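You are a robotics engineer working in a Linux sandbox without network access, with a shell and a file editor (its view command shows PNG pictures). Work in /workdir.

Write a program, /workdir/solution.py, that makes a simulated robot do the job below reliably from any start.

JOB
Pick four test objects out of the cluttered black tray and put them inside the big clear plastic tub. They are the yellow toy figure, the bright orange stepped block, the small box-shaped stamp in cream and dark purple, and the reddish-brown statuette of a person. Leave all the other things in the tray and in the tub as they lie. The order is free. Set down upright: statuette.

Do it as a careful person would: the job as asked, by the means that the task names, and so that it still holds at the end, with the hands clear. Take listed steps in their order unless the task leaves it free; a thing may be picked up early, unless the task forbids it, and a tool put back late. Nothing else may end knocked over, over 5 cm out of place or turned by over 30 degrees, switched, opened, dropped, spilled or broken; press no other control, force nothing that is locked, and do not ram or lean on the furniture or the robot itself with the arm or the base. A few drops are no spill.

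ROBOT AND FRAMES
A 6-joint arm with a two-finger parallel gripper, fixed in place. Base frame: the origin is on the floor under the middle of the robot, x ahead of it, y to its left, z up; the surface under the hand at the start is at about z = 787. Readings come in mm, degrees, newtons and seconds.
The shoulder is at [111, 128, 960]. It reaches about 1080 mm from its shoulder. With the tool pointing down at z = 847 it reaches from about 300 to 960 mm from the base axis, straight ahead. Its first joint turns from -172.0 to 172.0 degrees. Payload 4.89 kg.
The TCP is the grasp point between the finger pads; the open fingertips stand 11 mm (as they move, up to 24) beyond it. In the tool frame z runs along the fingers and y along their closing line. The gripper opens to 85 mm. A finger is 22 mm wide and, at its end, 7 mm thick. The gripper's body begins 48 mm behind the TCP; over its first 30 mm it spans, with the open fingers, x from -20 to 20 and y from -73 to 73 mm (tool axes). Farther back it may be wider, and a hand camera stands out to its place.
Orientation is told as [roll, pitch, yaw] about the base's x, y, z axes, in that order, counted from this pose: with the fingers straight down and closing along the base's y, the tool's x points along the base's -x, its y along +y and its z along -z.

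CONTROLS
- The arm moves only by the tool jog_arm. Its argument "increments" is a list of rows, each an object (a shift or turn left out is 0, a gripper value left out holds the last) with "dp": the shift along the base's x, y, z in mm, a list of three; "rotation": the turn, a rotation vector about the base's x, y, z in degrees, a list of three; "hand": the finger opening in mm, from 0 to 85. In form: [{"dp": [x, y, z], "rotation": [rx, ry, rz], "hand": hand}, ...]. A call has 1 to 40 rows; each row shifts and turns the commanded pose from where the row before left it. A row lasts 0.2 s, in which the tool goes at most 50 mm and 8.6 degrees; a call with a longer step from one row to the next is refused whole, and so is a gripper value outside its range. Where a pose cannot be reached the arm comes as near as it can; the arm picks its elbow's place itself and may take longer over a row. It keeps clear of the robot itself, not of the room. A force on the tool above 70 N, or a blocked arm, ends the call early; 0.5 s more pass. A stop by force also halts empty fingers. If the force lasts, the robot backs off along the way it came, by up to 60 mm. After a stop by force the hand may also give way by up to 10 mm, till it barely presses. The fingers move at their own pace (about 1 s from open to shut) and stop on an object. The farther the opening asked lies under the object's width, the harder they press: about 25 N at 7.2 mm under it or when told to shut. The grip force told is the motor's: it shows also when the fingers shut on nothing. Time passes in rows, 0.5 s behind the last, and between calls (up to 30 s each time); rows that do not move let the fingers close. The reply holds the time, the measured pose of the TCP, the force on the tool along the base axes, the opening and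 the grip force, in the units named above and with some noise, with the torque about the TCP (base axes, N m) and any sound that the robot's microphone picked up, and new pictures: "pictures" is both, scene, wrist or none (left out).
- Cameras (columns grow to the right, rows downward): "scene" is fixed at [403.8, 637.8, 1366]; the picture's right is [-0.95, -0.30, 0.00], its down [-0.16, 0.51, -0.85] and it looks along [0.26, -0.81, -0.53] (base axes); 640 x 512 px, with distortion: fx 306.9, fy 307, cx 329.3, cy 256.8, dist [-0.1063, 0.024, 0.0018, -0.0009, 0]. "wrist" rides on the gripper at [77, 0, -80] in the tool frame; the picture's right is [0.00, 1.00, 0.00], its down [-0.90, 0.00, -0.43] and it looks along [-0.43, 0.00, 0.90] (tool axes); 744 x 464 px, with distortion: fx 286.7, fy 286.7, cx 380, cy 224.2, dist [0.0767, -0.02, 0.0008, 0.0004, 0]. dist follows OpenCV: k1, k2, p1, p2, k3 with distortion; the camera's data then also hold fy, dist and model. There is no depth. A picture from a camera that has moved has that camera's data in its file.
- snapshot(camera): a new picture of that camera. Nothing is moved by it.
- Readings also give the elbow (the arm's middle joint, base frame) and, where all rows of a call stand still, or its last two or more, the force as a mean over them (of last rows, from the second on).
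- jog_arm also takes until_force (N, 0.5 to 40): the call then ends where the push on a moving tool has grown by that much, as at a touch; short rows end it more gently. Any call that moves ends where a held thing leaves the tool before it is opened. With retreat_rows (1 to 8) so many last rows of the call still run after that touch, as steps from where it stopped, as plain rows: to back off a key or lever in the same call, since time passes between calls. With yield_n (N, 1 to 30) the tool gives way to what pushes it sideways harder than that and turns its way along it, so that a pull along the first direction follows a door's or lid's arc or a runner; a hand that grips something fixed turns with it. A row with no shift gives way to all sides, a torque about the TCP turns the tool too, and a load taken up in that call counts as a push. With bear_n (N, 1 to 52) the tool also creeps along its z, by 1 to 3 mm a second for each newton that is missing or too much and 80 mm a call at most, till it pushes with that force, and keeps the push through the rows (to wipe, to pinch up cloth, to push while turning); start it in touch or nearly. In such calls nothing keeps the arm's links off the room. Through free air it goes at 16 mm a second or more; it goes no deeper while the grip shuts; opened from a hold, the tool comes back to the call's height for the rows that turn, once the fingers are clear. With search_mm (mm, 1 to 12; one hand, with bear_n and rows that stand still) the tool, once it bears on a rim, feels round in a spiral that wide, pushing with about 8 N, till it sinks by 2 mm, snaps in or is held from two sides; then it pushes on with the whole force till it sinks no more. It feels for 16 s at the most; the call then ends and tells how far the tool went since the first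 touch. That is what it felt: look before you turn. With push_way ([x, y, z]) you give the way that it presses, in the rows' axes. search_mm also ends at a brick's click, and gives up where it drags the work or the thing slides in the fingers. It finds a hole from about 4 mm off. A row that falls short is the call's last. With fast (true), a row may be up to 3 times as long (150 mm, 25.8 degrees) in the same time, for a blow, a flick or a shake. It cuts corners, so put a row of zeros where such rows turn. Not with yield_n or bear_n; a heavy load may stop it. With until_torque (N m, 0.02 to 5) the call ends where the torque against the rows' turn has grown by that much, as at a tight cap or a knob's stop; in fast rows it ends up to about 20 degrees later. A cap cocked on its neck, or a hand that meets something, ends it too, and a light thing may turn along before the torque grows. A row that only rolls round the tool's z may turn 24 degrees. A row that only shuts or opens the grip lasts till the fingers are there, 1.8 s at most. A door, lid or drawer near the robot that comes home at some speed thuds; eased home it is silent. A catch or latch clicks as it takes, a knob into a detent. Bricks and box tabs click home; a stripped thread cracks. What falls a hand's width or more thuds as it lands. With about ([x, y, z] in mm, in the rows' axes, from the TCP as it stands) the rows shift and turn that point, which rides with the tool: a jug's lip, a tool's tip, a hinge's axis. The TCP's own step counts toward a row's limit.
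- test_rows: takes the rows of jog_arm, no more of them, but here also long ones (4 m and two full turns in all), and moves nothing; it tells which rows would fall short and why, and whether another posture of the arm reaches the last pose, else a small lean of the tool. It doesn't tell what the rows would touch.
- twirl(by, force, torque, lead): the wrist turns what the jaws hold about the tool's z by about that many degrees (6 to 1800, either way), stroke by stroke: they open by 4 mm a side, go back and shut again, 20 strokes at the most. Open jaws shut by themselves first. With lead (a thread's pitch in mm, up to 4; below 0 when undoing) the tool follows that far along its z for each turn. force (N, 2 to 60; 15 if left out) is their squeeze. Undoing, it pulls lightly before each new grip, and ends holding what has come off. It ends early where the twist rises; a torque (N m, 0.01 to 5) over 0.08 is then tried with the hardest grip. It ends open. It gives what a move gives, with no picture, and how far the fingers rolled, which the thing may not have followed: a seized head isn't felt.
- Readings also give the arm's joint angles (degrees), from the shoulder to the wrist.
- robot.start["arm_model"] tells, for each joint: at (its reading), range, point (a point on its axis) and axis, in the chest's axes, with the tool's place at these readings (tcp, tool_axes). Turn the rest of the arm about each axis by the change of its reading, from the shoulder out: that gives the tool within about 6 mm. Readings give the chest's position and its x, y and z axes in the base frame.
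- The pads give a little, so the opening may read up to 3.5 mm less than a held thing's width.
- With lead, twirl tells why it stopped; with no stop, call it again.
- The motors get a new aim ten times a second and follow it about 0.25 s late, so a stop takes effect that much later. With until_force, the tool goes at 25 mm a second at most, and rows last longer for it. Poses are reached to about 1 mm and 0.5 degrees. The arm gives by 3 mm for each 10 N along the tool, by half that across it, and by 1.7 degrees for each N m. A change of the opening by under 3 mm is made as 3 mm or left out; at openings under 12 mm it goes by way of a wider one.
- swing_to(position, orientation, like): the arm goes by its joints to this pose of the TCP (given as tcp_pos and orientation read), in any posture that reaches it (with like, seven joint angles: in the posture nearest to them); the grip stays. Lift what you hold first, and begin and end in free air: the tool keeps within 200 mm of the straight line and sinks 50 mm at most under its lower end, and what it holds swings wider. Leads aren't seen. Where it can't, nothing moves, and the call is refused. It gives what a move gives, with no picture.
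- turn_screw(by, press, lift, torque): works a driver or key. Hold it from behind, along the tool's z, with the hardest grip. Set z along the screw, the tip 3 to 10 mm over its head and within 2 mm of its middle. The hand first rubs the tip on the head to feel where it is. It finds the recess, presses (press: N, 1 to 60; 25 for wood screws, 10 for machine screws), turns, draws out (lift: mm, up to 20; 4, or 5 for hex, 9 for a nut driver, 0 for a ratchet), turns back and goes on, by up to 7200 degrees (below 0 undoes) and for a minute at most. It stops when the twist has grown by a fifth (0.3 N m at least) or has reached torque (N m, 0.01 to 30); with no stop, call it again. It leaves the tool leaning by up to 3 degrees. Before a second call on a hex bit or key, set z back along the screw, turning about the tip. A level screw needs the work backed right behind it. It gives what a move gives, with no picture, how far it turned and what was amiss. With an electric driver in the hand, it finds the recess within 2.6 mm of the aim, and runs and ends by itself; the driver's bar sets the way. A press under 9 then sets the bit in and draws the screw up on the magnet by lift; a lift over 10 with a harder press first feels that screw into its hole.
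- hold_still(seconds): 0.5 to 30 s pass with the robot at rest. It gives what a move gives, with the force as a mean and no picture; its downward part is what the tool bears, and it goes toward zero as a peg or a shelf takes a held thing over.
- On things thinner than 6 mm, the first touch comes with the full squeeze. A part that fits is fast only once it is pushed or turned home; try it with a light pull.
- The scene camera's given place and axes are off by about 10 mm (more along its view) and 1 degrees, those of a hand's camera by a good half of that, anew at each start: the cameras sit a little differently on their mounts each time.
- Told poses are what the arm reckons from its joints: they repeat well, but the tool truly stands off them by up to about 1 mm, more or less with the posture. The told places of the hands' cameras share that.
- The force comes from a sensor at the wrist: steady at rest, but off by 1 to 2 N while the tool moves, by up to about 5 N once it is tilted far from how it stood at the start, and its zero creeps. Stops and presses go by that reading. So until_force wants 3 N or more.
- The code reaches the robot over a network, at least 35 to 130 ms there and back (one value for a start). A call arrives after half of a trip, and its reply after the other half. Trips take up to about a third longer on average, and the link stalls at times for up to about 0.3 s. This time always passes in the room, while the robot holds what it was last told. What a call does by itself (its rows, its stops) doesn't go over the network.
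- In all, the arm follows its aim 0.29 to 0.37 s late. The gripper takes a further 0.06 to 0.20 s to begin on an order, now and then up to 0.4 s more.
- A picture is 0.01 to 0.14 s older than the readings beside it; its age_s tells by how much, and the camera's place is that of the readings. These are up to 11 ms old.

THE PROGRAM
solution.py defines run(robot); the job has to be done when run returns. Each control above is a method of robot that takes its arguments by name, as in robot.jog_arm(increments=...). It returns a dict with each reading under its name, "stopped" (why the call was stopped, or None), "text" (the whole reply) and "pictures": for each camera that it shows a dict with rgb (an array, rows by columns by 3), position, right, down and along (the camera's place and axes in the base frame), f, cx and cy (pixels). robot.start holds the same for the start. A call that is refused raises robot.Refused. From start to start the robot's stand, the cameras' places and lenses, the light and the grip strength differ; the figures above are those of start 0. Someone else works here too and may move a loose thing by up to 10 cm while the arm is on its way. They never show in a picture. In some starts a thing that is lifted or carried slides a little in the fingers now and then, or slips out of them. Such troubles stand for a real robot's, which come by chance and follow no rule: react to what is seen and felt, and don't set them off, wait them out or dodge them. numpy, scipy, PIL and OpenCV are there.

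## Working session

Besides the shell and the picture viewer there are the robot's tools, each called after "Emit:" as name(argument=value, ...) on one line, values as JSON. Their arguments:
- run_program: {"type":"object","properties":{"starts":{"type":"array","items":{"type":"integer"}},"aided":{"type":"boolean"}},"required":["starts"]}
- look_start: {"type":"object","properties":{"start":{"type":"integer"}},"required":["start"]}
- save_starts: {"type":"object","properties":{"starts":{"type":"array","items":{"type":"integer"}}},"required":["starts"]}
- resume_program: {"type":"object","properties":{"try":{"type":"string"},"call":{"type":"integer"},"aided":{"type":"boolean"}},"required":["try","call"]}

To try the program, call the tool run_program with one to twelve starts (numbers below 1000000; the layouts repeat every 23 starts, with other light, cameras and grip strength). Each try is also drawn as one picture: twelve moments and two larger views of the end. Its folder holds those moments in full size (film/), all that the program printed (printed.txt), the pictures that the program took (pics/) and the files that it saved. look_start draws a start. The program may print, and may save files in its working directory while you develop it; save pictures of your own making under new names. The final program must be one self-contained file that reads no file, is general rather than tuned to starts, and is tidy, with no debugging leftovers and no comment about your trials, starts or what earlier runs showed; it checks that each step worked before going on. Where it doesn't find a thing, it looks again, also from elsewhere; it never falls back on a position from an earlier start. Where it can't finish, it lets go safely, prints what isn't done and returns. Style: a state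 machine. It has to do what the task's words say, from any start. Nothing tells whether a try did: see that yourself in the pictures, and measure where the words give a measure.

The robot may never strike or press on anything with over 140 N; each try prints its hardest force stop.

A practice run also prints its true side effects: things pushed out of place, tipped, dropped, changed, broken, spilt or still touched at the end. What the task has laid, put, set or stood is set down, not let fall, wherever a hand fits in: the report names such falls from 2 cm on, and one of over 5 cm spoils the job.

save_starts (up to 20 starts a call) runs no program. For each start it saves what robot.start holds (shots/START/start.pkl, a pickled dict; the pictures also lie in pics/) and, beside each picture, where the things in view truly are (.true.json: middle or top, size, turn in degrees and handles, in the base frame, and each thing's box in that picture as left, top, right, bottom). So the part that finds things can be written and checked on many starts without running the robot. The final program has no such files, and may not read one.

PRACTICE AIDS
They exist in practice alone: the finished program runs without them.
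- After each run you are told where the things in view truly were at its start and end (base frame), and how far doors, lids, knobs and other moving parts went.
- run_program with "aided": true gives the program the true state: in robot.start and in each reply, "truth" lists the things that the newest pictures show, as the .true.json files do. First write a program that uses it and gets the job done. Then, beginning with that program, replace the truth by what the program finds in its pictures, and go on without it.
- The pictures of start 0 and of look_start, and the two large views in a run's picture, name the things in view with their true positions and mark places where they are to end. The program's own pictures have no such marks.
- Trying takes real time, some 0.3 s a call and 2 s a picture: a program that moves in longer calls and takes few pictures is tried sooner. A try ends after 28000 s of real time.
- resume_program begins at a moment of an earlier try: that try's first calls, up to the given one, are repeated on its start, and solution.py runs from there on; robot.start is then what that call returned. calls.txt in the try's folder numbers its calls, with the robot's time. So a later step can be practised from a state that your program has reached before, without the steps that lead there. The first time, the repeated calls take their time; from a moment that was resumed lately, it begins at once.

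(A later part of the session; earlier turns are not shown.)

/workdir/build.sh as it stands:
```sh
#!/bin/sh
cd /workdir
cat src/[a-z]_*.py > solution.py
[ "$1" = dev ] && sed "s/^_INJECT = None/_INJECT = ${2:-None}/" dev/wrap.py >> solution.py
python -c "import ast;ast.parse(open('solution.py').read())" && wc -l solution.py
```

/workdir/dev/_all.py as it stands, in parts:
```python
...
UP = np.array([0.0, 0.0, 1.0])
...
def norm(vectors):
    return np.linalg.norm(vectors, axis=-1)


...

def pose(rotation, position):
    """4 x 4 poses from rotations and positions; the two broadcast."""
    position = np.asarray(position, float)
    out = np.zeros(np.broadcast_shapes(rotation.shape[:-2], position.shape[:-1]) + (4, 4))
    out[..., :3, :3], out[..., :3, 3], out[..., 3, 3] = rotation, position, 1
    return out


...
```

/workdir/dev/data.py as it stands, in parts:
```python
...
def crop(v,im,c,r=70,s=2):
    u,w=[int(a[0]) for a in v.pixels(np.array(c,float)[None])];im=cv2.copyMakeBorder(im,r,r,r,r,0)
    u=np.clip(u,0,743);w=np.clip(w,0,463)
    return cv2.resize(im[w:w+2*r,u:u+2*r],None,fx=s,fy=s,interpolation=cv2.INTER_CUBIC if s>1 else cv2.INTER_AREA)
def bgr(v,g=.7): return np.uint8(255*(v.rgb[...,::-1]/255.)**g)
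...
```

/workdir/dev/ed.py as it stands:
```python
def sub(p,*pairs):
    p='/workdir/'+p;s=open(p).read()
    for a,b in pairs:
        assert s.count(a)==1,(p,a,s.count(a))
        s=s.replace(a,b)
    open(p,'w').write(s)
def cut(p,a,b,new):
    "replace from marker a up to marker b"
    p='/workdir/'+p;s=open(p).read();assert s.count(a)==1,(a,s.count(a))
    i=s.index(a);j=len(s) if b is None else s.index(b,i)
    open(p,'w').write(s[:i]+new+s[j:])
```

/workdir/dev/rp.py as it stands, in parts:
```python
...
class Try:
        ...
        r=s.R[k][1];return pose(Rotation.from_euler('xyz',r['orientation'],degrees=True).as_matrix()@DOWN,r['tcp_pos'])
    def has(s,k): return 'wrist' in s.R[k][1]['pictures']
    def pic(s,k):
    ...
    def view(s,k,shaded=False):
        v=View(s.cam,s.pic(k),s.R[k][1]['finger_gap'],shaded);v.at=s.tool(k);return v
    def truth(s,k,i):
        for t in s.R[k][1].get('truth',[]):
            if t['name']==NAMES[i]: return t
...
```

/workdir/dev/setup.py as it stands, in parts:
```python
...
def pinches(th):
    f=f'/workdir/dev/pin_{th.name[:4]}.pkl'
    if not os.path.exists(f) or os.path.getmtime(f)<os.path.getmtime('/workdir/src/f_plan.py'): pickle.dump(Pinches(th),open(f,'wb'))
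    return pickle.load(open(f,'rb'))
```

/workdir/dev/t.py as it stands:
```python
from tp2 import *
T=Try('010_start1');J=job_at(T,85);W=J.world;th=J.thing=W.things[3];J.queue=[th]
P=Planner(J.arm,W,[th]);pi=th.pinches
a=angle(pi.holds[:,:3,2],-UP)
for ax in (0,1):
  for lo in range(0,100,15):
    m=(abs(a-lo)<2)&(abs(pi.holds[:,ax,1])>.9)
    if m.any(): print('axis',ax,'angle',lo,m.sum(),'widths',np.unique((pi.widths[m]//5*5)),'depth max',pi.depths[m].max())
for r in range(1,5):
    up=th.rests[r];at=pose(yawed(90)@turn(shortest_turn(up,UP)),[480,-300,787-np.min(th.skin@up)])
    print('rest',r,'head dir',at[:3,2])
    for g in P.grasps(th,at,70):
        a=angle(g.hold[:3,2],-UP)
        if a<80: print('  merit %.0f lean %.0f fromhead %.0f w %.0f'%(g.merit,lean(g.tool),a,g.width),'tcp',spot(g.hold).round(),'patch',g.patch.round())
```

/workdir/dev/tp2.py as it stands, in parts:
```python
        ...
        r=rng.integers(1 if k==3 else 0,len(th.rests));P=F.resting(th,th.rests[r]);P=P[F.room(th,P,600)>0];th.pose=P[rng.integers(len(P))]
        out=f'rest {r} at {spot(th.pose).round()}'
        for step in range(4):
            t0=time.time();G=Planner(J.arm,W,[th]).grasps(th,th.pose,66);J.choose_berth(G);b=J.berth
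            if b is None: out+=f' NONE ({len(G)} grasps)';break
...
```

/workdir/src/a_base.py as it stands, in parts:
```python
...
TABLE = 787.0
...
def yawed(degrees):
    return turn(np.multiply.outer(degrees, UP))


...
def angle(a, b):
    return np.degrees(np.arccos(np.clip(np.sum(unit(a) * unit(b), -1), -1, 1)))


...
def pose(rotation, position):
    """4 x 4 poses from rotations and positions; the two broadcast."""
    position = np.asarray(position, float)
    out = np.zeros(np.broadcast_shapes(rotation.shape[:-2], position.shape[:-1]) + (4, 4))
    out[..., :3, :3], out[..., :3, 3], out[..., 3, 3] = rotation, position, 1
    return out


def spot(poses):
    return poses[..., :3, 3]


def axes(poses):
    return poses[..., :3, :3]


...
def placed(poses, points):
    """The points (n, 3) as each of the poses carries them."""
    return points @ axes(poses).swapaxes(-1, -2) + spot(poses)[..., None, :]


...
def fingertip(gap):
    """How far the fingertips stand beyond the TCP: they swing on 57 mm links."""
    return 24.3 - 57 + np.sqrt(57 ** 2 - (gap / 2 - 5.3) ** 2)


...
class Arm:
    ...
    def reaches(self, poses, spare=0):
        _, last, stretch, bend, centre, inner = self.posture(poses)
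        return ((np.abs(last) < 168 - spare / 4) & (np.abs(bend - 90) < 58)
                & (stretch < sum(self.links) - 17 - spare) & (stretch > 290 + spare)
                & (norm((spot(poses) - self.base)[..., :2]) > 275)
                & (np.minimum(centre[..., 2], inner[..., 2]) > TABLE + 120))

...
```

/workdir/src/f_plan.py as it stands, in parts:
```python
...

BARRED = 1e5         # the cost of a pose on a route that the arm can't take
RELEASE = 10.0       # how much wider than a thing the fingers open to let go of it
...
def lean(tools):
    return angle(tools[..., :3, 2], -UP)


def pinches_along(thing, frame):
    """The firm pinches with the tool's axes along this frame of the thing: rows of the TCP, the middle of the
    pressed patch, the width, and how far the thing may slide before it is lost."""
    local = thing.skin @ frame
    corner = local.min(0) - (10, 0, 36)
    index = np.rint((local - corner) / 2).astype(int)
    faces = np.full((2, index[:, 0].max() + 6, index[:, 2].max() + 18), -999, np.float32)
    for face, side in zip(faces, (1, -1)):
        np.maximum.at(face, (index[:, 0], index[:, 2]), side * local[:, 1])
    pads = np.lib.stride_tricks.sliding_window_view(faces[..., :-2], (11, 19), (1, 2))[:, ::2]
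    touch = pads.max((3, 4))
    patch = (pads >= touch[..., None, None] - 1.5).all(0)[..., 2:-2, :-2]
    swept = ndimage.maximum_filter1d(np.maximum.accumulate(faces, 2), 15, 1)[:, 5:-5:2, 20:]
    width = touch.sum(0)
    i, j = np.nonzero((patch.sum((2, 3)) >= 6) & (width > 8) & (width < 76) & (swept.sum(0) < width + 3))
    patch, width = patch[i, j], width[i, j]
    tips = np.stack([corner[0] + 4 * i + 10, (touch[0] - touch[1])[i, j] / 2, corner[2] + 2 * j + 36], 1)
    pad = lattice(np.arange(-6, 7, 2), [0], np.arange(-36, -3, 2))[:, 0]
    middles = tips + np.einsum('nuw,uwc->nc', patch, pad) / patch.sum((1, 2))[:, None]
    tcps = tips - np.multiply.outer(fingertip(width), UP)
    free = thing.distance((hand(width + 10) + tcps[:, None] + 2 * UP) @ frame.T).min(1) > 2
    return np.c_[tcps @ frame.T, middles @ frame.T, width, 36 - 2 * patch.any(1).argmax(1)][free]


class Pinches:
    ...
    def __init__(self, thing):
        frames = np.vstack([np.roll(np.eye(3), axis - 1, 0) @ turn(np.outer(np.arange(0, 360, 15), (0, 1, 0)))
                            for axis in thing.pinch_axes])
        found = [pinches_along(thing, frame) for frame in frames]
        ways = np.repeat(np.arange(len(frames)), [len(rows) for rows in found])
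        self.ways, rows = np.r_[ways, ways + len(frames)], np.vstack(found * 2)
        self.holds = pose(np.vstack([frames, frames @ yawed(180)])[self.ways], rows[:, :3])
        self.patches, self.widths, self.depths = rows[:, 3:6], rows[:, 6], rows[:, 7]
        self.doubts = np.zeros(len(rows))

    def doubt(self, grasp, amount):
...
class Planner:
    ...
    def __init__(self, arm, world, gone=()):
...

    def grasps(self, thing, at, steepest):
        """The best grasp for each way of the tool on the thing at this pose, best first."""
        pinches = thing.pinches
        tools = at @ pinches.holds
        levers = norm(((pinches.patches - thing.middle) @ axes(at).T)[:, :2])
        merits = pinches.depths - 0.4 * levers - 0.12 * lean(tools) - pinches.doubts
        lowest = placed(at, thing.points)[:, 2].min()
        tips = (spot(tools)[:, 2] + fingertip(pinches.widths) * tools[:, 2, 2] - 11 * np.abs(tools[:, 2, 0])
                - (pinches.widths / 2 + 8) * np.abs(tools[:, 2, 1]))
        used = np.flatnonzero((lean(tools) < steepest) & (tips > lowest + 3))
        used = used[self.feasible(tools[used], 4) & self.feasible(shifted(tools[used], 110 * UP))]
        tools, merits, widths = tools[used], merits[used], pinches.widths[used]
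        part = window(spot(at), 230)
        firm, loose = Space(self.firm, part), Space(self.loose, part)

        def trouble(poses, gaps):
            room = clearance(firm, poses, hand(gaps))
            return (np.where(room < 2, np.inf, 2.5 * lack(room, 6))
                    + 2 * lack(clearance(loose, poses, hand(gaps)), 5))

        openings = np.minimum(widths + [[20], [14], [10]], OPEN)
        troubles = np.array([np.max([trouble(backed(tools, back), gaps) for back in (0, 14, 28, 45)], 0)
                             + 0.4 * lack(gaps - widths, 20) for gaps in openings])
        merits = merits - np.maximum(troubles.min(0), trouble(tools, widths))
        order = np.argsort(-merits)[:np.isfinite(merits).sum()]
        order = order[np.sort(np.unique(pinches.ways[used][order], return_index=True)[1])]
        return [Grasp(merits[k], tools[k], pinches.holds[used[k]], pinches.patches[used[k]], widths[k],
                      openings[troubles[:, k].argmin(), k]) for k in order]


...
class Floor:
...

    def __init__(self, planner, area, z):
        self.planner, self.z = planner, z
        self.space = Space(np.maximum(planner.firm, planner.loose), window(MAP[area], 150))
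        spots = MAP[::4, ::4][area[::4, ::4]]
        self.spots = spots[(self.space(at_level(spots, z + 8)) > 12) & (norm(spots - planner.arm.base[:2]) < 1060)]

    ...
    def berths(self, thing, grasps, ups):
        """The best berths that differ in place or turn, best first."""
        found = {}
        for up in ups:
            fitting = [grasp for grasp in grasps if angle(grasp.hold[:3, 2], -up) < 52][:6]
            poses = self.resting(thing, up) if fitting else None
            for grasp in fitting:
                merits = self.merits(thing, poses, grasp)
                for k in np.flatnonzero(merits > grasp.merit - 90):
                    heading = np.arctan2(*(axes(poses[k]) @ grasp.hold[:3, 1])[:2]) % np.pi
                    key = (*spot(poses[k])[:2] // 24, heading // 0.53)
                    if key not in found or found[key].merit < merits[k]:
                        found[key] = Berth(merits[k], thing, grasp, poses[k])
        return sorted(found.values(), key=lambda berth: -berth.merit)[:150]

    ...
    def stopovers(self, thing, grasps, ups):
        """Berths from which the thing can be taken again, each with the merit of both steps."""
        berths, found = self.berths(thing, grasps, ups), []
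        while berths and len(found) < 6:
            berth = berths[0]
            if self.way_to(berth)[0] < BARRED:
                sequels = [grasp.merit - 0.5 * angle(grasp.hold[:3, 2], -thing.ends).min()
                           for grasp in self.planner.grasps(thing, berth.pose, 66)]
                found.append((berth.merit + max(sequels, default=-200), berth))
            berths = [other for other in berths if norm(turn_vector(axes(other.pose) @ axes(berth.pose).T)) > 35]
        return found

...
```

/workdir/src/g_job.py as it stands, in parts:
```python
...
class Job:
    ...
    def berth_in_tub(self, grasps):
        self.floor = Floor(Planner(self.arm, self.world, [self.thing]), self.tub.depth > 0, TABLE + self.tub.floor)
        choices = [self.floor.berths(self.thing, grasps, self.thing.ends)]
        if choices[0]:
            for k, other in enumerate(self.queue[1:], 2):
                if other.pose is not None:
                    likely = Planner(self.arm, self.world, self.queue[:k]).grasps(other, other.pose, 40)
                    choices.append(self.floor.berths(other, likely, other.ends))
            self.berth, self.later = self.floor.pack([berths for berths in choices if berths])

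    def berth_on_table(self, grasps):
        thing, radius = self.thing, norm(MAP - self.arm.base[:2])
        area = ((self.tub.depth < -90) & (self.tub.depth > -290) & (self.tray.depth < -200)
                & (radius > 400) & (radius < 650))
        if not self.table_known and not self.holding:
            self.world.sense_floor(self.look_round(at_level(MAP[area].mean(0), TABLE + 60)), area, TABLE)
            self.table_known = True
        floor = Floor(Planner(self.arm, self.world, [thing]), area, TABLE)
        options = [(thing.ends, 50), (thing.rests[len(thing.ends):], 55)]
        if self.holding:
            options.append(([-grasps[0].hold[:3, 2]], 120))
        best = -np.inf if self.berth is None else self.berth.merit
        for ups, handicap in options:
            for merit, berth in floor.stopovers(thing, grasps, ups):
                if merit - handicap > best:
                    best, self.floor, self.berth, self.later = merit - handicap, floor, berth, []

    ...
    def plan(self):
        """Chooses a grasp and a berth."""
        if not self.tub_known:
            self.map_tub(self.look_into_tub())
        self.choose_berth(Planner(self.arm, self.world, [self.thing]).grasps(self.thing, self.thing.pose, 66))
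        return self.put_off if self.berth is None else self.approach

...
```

```bash
cd /workdir/dev; python - <<'EOF'
from ed import *
sub('src/a_base.py',("> TABLE + 120))","> TABLE + 95))"))
sub('src/f_plan.py',
("def pinches_along(",'''def settable(thing, holds, widths, up):
    """Whether the thing, held so, can lie on a floor with this side up: the hand comes from above, and the
    fingertips stay off the floor."""
    rise = up @ axes(holds)
    tips = (spot(holds) @ up + fingertip(widths) * rise[..., 2] - 11 * np.abs(rise[..., 0])
            - (widths / 2 + 8) * np.abs(rise[..., 1]))
    return (rise[..., 2] < -np.cos(np.radians(STEEPEST))) & (tips > np.min(thing.points @ up) + 3)


def pinches_along('''),
("BARRED = 1e5 ","STEEPEST = 68.0      # the most that the tool leans\nBARRED = 1e5 "),
("""        self.ways, rows = np.r_[ways, ways + len(frames)], np.vstack(found * 2)
        self.holds = pose(np.vstack([frames, frames @ yawed(180)])[self.ways], rows[:, :3])
        self.patches, self.widths, self.depths = rows[:, 3:6], rows[:, 6], rows[:, 7]
""","""        ways, rows = np.r_[ways, ways + len(frames)], np.vstack(found * 2)
        self.holds = pose(np.vstack([frames, frames @ yawed(180)])[ways], rows[:, :3])
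        self.patches, self.widths, self.depths = rows[:, 3:6], rows[:, 6], rows[:, 7]
        self.kinds = 2 * ways + np.any([settable(thing, self.holds, self.widths, up) for up in thing.ends], 0)
"""),
('''    def grasps(self, thing, at, steepest):
        """The best grasp for each way of the tool on the thing at this pose, best first."""
''','''    def grasps(self, thing, at, steepest=STEEPEST):
        """The best grasp of each kind on the thing at this pose, best first."""
'''),
("""        lowest = placed(at, thing.points)[:, 2].min()
        tips = (spot(tools)[:, 2] + fingertip(pinches.widths) * tools[:, 2, 2] - 11 * np.abs(tools[:, 2, 0])
                - (pinches.widths / 2 + 8) * np.abs(tools[:, 2, 1]))
        used = np.flatnonzero((lean(tools) < steepest) & (tips > lowest + 3))
""","""        used = np.flatnonzero((lean(tools) < steepest) & settable(thing, pinches.holds, pinches.widths, at[2, :3]))
"""),
("np.unique(pinches.ways[used][order]","np.unique(pinches.kinds[used][order]"),
("""    def __init__(self, planner, area, z):
""","""    def __init__(self, planner, area, z, stride):
"""),
("MAP[::4, ::4][area[::4, ::4]]","MAP[::stride, ::stride][area[::stride, ::stride]]"),
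("""            fitting = [grasp for grasp in grasps if angle(grasp.hold[:3, 2], -up) < 52][:6]
""","""            fitting = sorted((grasp for grasp in grasps if settable(thing, grasp.hold, grasp.width, up)),
                             key=lambda grasp: 0.25 * angle(grasp.hold[:3, 2], -up) - grasp.merit)[:6]
"""),
("""                sequels = [grasp.merit - 0.5 * angle(grasp.hold[:3, 2], -thing.ends).min()
                           for grasp in self.planner.grasps(thing, berth.pose, 66)]
                found.append((berth.merit + max(sequels, default=-200), berth))
""","""                sequels = [grasp.merit - 0.7 * angle(grasp.hold[:3, 2], -up)
                           for grasp in self.planner.grasps(thing, berth.pose)
                           for up in thing.ends if settable(thing, grasp.hold, grasp.width, up)]
                found.append((berth.merit + max(sequels, default=-200), berth))
"""))
sub('src/g_job.py',(", self.thing.pose, 66))",", self.thing.pose))"),
("self.tub.depth > 0, TABLE + self.tub.floor)","self.tub.depth > 0, TABLE + self.tub.floor, 4)"),
("area, TABLE)\n        options","area, TABLE, 14)\n        options"))
sub('dev/tp2.py',("area,z)","area,z,4)"),("th.pose,66)","th.pose)"))
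EOF
timeout 100 python t.py | grep -v axis | uniq; (timeout 400 python tp2.py 010_start3 3 tub 10 > o1.txt 2>&1 & timeout 200 python tp2.py 010_start1 3 tray 6 > o2.txt 2>&1; timeout 200 python tp2.py 010_start1 3 table 6 >> o2.txt 2>&1; wait); cat o1.txt o2.txt
```

```text
rest 1 head dir [ 0.    0.99 -0.13]
  merit 27 lean 22 fromhead 75 w 69 tcp [ -2.   0. -28.] patch [ -2.   0. -32.]
  merit 24 lean 37 fromhead 60 w 69 tcp [ -8.   0. -34.] patch [ -8.   0. -35.]
  merit 22 lean 52 fromhead 45 w 69 tcp [-14.   0. -43.] patch [-19.   0. -37.]
  merit 7 lean 52 fromhead 45 w 54 tcp [ 0.  0. -1.] patch [ 4.  0. -7.]
  merit 6 lean 37 fromhead 60 w 54 tcp [-4.  0. -4.] patch [ 3.  0. -8.]
  merit -2 lean 52 fromhead 45 w 69 tcp [-25.   0. -21.] patch [-21.   0. -31.]
rest 2 head dir [ 0.  -1.  -0.1]
  merit 27 lean 21 fromhead 75 w 69 tcp [  8.   0. -28.] patch [  8.   0. -32.]
  merit 24 lean 36 fromhead 60 w 69 tcp [  4.   0. -34.] patch [  5.   0. -35.]
  merit 17 lean 51 fromhead 45 w 69 tcp [ 21.   0. -44.] patch [ 23.   0. -39.]
  merit 17 lean 36 fromhead 60 w 54 tcp [ 0.  0. -4.] patch [ 3.  0. -6.]
  merit 11 lean 51 fromhead 45 w 54 tcp [ 3.  0. -1.] patch [ 3.  0. -6.]
  merit 11 lean 66 fromhead 30 w 54 tcp [-2.  0. -0.] patch [ 1.  0. -6.]
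  merit 3 lean 66 fromhead 30 w 69 tcp [ 23.   0. -28.] patch [ 20.   0. -34.]
  merit 1 lean 51 fromhead 45 w 54 tcp [16.  0.  1.] patch [ 4.  0. -6.]
rest 3 head dir [ 0.97 -0.   -0.25]
  merit 28 lean 30 fromhead 75 w 57 tcp [  0.  16. -30.] patch [  0.  14. -33.]
rest 4 head dir [-0.97  0.   -0.25]
  merit 29 lean 30 fromhead 75 w 57 tcp [  0. -17. -27.] patch [  0. -14. -32.]
  merit 26 lean 45 fromhead 60 w 57 tcp [  0. -18. -34.] patch [  0. -17. -36.]
rest 4 at [ 856. -448.  816.] | g29 d57 lean 0>0 b28 table up 105 7s | g3 d30 lean 60>45 b-13 TUB up 0 2s
rest 3 at [ 944. -408.  816.] | g-5 d57 lean 30>30 b-13 table up 105 8s | g1 d57 lean 60>45 b-29 TUB up 0 2s
rest 2 at [ 936. -400.  815.] | g-60 d29 lean 51>45 b-71 TUB up 0 7s
rest 1 at [ 912. -408.  814.] | g-8 d69 lean 23>23 b-13 table up 97 12s | g6 d54 lean 67>30 b-8 TUB up 0 3s
rest 1 at [ 856. -456.  814.] | g30 d69 lean 8>8 b27 table up 97 12s | g6 d54 lean 67>30 b-8 TUB up 0 3s
rest 3 at [ 944. -424.  816.] | g7 d35 lean 21>21 b1 table up 105 13s | g5 d30 lean 60>45 b-12 TUB up 0 3s
rest 3 at [ 896. -440.  816.] | g12 d30 lean 15>15 b7 table up 105 11s | g5 d30 lean 60>45 b-12 TUB up 0 3s
rest 4 at [ 912. -472.  816.] NONE (0 grasps)
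rest 3 at [ 944. -424.  816.] | g9 d57 lean 45>45 b-0 table up 105 13s | g5 d30 lean 60>45 b-12 TUB up 0 3s
rest 3 at [ 936. -448.  816.] | g6 d35 lean 21>21 b1 table up 105 11s | g5 d30 lean 60>45 b-12 TUB up 0 3s
rest 4 at [744. 128. 829.] | g-3 d57 lean 45>60 b-15 table up 0 11s | g32 d30 lean 0>0 b26 TUB up 0 2s
rest 3 at [672. 208. 829.] | g34 d57 lean 0>0 b31 table up 105 14s | g5 d30 lean 60>45 b-10 TUB up 0 3s
rest 2 at [672. 232. 828.] | g18 d14 lean 30>30 b10 table up 96 9s | g11 d54 lean 66>30 b-3 TUB up 0 3s
rest 1 at [704. 216. 827.] | g30 d69 lean 8>8 b26 table up 97 16s | g6 d54 lean 67>30 b-8 TUB up 0 3s
rest 1 at [736. 176. 827.] | g-5 d54 lean 52>45 b-28 TUB up 0 2s
rest 3 at [656.  96. 829.] | g34 d57 lean 0>0 b32 table up 105 15s | g5 d30 lean 60>45 b-10 TUB up 0 3s
rest 4 at [448. 128. 813.] | g5 d57 lean 45>60 b-6 table up 0 12s | g32 d30 lean 0>0 b26 TUB up 0 2s
rest 3 at [448. 272. 813.] | g34 d57 lean 0>0 b31 table up 105 12s | g5 d30 lean 60>45 b-10 TUB up 0 2s
rest 2 at [472. 264. 812.] | g30 d69 lean 6>6 b26 table up 96 7s | g11 d54 lean 66>30 b-4 TUB up 0 3s
rest 1 at [ 488. -240.  811.] | g30 d69 lean 8>8 b29 table up 97 9s | g6 d54 lean 67>30 b-8 TUB up 0 2s
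rest 1 at [496.  -8. 811.] | g-10 d69 lean 52>45 b-36 TUB up 0 3s
rest 3 at [512. 152. 813.] | g34 d57 lean 0>0 b32 table up 105 12s | g5 d30 lean 60>45 b-10 TUB up 0 2s
```

```bash
cd /workdir; ./build.sh dev "(0.3,0.4,0.4,1.0)"
```

```text
1772 solution.py
```

Emit:
run_program(starts=[4,7,8,9,10,11,12], aided=true)

```text
start 4: the program ran to its end; ended at 555 s after 150 calls; force stops 0; side effects: none; picture: runs/011_start4/film.png
truly, at the start (base frame, mm): toy figure middle [718.0, 86.0, 824.0], turned -93.0 degrees; printed step block middle [697.0, 5.0, 840.0], turned -94.0 degrees; self-inking stamp middle [691.0, -46.0, 821.0], turned 89.0 degrees; printed statuette middle [883.0, 244.0, 846.0], turned -90.0 degrees
truly, at the end (base frame, mm): toy figure middle [888.0, -486.0, 811.0], turned -96.0 degrees; printed step block middle [664.0, -476.0, 828.0], turned 88.0 degrees; self-inking stamp middle [756.0, -493.0, 808.0], turned -177.0 degrees; printed statuette middle [1016.0, -404.0, 834.0], turned -88.0 degrees; round tape measure middle [768.0, 41.0, 815.0], turned -90.0 degrees; wall hook pack middle [820.0, -1.0, 821.0], turned -119.0 degrees; pipe connector middle [817.0, -70.0, 828.0], turned -90.0 degrees; dish brush middle [831.0, 152.0, 841.0], turned -71.0 degrees; magnet pack middle [803.0, 154.0, 809.0], turned -70.0 degrees; picking tray middle [849.0, 91.0, 831.0], turned -90.0 degrees
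truly, parts that move: stamp grip slides from 0 (shut) to 11 (open) mm: -0 at the start, -0 to -0 on the way, -0 at the end
surv insp set_ veri insp set_ veri insp set_ veri insp DROP reco insp insp set_ set_ set_ veri revi fini

start 7: the program ran to its end; ended at 2176 s after 505 calls; force stops 0; side effects: none; picture: runs/011_start7/film.png
truly, at the start (base frame, mm): toy figure middle [718.0, 86.0, 824.0], turned -93.0 degrees; printed step block middle [697.0, 5.0, 840.0], turned -94.0 degrees; self-inking stamp middle [691.0, -46.0, 821.0], turned 89.0 degrees; printed statuette middle [883.0, 244.0, 846.0], turned -90.0 degrees
truly, at the end (base frame, mm): toy figure middle [668.0, -485.0, 811.0], turned 128.0 degrees; printed step block middle [917.0, -492.0, 807.0], turned 130.0 degrees; self-inking stamp middle [619.0, -166.0, 937.0], turned 105.0 degrees; printed statuette middle [648.0, -378.0, 834.0], turned 179.0 degrees; stamp grip middle [633.0, -163.0, 937.0], slid to -0.0 (shut 0.0, open 11.0); round tape measure middle [784.0, 34.0, 815.0], turned -88.0 degrees; wall hook pack middle [820.0, -1.0, 821.0], turned -119.0 degrees; pipe connector middle [817.0, -70.0, 828.0], turned -90.0 degrees; dish brush middle [831.0, 152.0, 841.0], turned -70.0 degrees; magnet pack middle [803.0, 154.0, 809.0], turned -70.0 degrees; picking tray middle [849.0, 91.0, 831.0], turned -90.0 degrees
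truly, parts that move: stamp grip slides from 0 (shut) to 11 (open) mm: -0 at the start, -0 to -0 on the way, -0 at the end
Not done: the cream and purple stamp was not set down in the tub.
surv insp reco insp insp set_ set_ let_ insp insp set_ veri insp DROP reco insp set_ veri insp DROP reco insp insp insp insp insp insp insp insp insp insp insp insp insp insp insp insp insp insp insp insp insp insp insp insp insp insp insp insp insp give insp DROP reco insp set_ set_ insp set_ insp set_ insp set_ veri revi fini

start 8: the program ran to its end; ended at 606 s after 166 calls; force stops 0; side effects: yellow figure tipped; picture: runs/011_start8/film.png
truly, at the start (base frame, mm): toy figure middle [718.0, 136.0, 824.0], turned -93.0 degrees; printed step block middle [697.0, 55.0, 840.0], turned -94.0 degrees; self-inking stamp middle [691.0, 4.0, 821.0], turned 89.0 degrees; printed statuette middle [883.0, 294.0, 846.0], turned -90.0 degrees
truly, at the end (base frame, mm): toy figure middle [689.0, -429.0, 811.0], turned -46.0 degrees; printed step block middle [801.0, -434.0, 828.0], turned -159.0 degrees; self-inking stamp middle [664.0, -330.0, 810.0], turned -105.0 degrees; printed statuette middle [657.0, -186.0, 834.0], turned -176.0 degrees; round tape measure middle [768.0, 91.0, 815.0], turned -90.0 degrees; pipe connector middle [817.0, -20.0, 828.0], turned -90.0 degrees; wall hook pack middle [820.0, 49.0, 821.0], turned -119.0 degrees; dish brush middle [830.0, 202.0, 841.0], turned -71.0 degrees; picking tray middle [850.0, 141.0, 831.0], turned -90.0 degrees; magnet pack middle [803.0, 204.0, 809.0], turned -70.0 degrees
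truly, parts that move: stamp grip slides from 0 (shut) to 11 (open) mm: -0 at the start, -0 to -0 on the way, -0 at the end
surv insp set_ veri insp reco insp insp set_ veri insp reco insp set_ veri insp DROP reco insp insp set_ veri revi fini

start 9: the program ran to its end; ended at 798 s after 189 calls; force stops 0; side effects: none; picture: runs/011_start9/film.png
truly, at the start (base frame, mm): toy figure middle [768.0, 135.0, 824.0], turned -93.0 degrees; printed step block middle [747.0, 55.0, 840.0], turned -94.0 degrees; self-inking stamp middle [741.0, 4.0, 821.0], turned 89.0 degrees; printed statuette middle [933.0, 294.0, 846.0], turned -90.0 degrees
truly, at the end (base frame, mm): toy figure middle [714.0, -425.0, 812.0], turned 140.0 degrees; printed step block middle [723.0, -188.0, 828.0], turned 109.0 degrees; self-inking stamp middle [823.0, -436.0, 808.0], turned -13.0 degrees; printed statuette middle [697.0, -283.0, 834.0], turned -78.0 degrees; round tape measure middle [818.0, 91.0, 815.0], turned -90.0 degrees; pipe connector middle [867.0, -20.0, 828.0], turned -90.0 degrees; wall hook pack middle [870.0, 49.0, 821.0], turned -119.0 degrees
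truly, parts that move: stamp grip slides from 0 (shut) to 11 (open) mm: -0 at the start, -0 to -0 on the way, -0 at the end
surv insp set_ veri insp set_ veri insp set_ veri insp DROP reco insp set_ insp DROP reco insp set_ veri revi fini

start 10: the program ran to its end; ended at 791 s after 194 calls; force stops 0; side effects: none; picture: runs/011_start10/film.png
truly, at the start (base frame, mm): toy figure middle [718.0, 86.0, 824.0], turned -93.0 degrees; printed step block middle [697.0, 5.0, 840.0], turned -94.0 degrees; self-inking stamp middle [691.0, -46.0, 821.0], turned 89.0 degrees; printed statuette middle [883.0, 244.0, 846.0], turned -90.0 degrees; teether pack middle [783.0, -334.0, 835.0], turned -68.0 degrees
truly, at the end (base frame, mm): toy figure middle [670.0, -481.0, 811.0], turned 134.0 degrees; printed step block middle [674.0, -239.0, 828.0], turned 108.0 degrees; self-inking stamp middle [646.0, -378.0, 808.0], turned 4.0 degrees; printed statuette middle [793.0, -480.0, 834.0], turned 92.0 degrees; round tape measure middle [768.0, 41.0, 815.0], turned -90.0 degrees; wall hook pack middle [820.0, -1.0, 821.0], turned -119.0 degrees; pipe connector middle [820.0, -59.0, 828.0], turned -101.0 degrees; dish brush middle [831.0, 152.0, 841.0], turned -71.0 degrees; magnet pack middle [803.0, 154.0, 809.0], turned -70.0 degrees; picking tray middle [850.0, 91.0, 831.0], turned -90.0 degrees
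truly, parts that move: stamp grip slides from 0 (shut) to 11 (open) mm: -0 at the start, -0 to -0 on the way, -0 at the end
Not done: the cream and purple stamp fell into the tub and could not be taken again.
surv insp set_ veri insp set_ veri insp DROP reco insp insp put_ insp put_ insp DROP reco insp insp insp set_ set_ set_ veri insp put_ insp put_ give revi fini

start 11: the program ran to its end; ended at 912 s after 229 calls; force stops 0; side effects: none; picture: runs/011_start11/film.png
truly, at the start (base frame, mm): toy figure middle [718.0, 135.0, 824.0], turned -93.0 degrees; printed step block middle [697.0, 55.0, 840.0], turned -94.0 degrees; self-inking stamp middle [691.0, 4.0, 821.0], turned 89.0 degrees; printed statuette middle [883.0, 294.0, 846.0], turned -90.0 degrees
truly, at the end (base frame, mm): toy figure middle [341.0, -90.0, 808.0], turned -9.0 degrees; printed step block middle [679.0, -188.0, 828.0], turned 107.0 degrees; self-inking stamp middle [669.0, -366.0, 808.0], turned -108.0 degrees; printed statuette middle [682.0, -443.0, 834.0], turned 168.0 degrees; round tape measure middle [768.0, 91.0, 815.0], turned -90.0 degrees; pipe connector middle [817.0, -20.0, 828.0], turned -90.0 degrees; wall hook pack middle [820.0, 49.0, 821.0], turned -119.0 degrees; picking tray middle [849.0, 141.0, 831.0], turned -90.0 degrees; dish brush middle [831.0, 202.0, 841.0], turned -71.0 degrees; magnet pack middle [803.0, 204.0, 809.0], turned -70.0 degrees
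truly, parts that move: stamp grip slides from 0 (shut) to 11 (open) mm: -0 at the start, -0 to -0 on the way, -0 at the end
Not done: the yellow toy figure was not set down in the tub.
surv insp DROP reco insp set_ veri insp DROP reco insp insp reco insp insp insp put_ insp put_ insp set_ veri insp DROP reco insp insp set_ insp set_ veri insp put_ insp put_ give revi fini

start 12: the program ran to its end; ended at 1217 s after 318 calls; force stops 0; side effects: yellow figure tipped; picture: runs/011_start12/film.png
truly, at the start (base frame, mm): toy figure middle [718.0, 85.0, 824.0], turned -93.0 degrees; printed step block middle [697.0, 5.0, 840.0], turned -94.0 degrees; self-inking stamp middle [691.0, -46.0, 821.0], turned 89.0 degrees; printed statuette middle [883.0, 244.0, 846.0], turned -90.0 degrees; stamp grip middle [706.0, -47.0, 820.0], slid to -0.0 (shut 0.0, open 11.0); round tape measure middle [768.0, 41.0, 815.0], turned -90.0 degrees; pipe connector middle [817.0, -70.0, 828.0], turned -90.0 degrees; wall hook pack middle [820.0, -1.0, 821.0], turned -119.0 degrees
truly, at the end (base frame, mm): toy figure middle [835.0, -479.0, 811.0], turned -66.0 degrees; printed step block middle [703.0, -501.0, 807.0], turned -175.0 degrees; self-inking stamp middle [723.0, -240.0, 808.0], turned 84.0 degrees; printed statuette middle [655.0, -412.0, 834.0], turned -72.0 degrees; round tape measure middle [768.0, 41.0, 815.0], turned -90.0 degrees; wall hook pack middle [820.0, -1.0, 821.0], turned -119.0 degrees; pipe connector middle [817.0, -70.0, 828.0], turned -90.0 degrees; dish brush middle [831.0, 152.0, 841.0], turned -71.0 degrees; magnet pack middle [803.0, 154.0, 809.0], turned -70.0 degrees; picking tray middle [850.0, 91.0,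 831.0], turned -90.0 degrees; stamp grip middle [709.0, -238.0, 808.0], slid to -0.0 (shut 0.0, open 11.0)
truly, parts that move: stamp grip slides from 0 (shut) to 11 (open) mm: -0 at the start, -0 to -0 on the way, -0 at the end
Not done: the cream and purple stamp fell into the tub and could not be taken again.
surv insp DROP reco insp set_ veri insp DROP reco insp insp set_ set_ set_ insp reco insp insp set_ veri insp DROP reco insp insp put_ insp put_ insp DROP reco insp insp set_ insp set_ insp set_ veri insp put_ insp put_ give revi fini
```

```bash
cd /workdir/dev; cat > t.py <<'EOF'
from rp import *
ims=[]
for n in (8,12,7,4,10):
    T=Try(f'011_start{n}')
    for which in (0,-1):
        ks=[k for k in T.files if T.truth(k,1)]
        c=np.array(T.truth(ks[which],1)['centre'])
        best=[k for k in ks if norm(np.array(T.truth(k,1)['centre'])-c)<4]
        def d(k):
            p=T.R[k][1]['pictures']['wrist'];e=c-p['position'];return angle(e,-UP)+angle(e,np.array(p['along']))+abs(norm(e)-250)/5
        k=min(best,key=d);v=T.view(k);im=crop(v,bgr(v),c,100,1.5);t=T.truth(k,1);cv2.putText(im,f"{n}:{k} yaw {t['yaw']} tilt {t['tilt']}",(3,15),0,.5,(255,255,255),1);ims.append(im)
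cv2.imwrite('t.png',np.vstack([np.hstack(ims[0::2]),np.hstack(ims[1::2])]))
EOF
python t.py; grep -E 'oy figure' ../runs/011_start8/log.txt | grep -E 'located' | cut -c1-150
```

```text
     located True oy figure [717.7 136.4 824.    0.   -0.   -2.8] true ([718.0, 136.0, 824.0], -93.0, 0)
     located True oy figure [717.9 136.1 824.    0.   -0.   -2.8] true ([718.0, 136.0, 824.0], -93.0, 0)
     located True oy figure [ 402.4 -238.7  808.  -163.2   75.9   -0. ] true ([403.0, -240.0, 808.0], 41.0, 173)
     located True oy figure [ 404.  -239.6  808.  -163.9   74.3   -0. ] true ([403.0, -240.0, 808.0], 41.0, 173)
     located True oy figure [ 691.7 -428.4  811.    66.9 -167.1    0. ] true ([689.0, -429.0, 811.0], -46.0, 174)
     located True oy figure [ 691.1 -428.7  811.    -0.    -0.  -136.1] true ([689.0, -429.0, 811.0], -46.0, 174)
```

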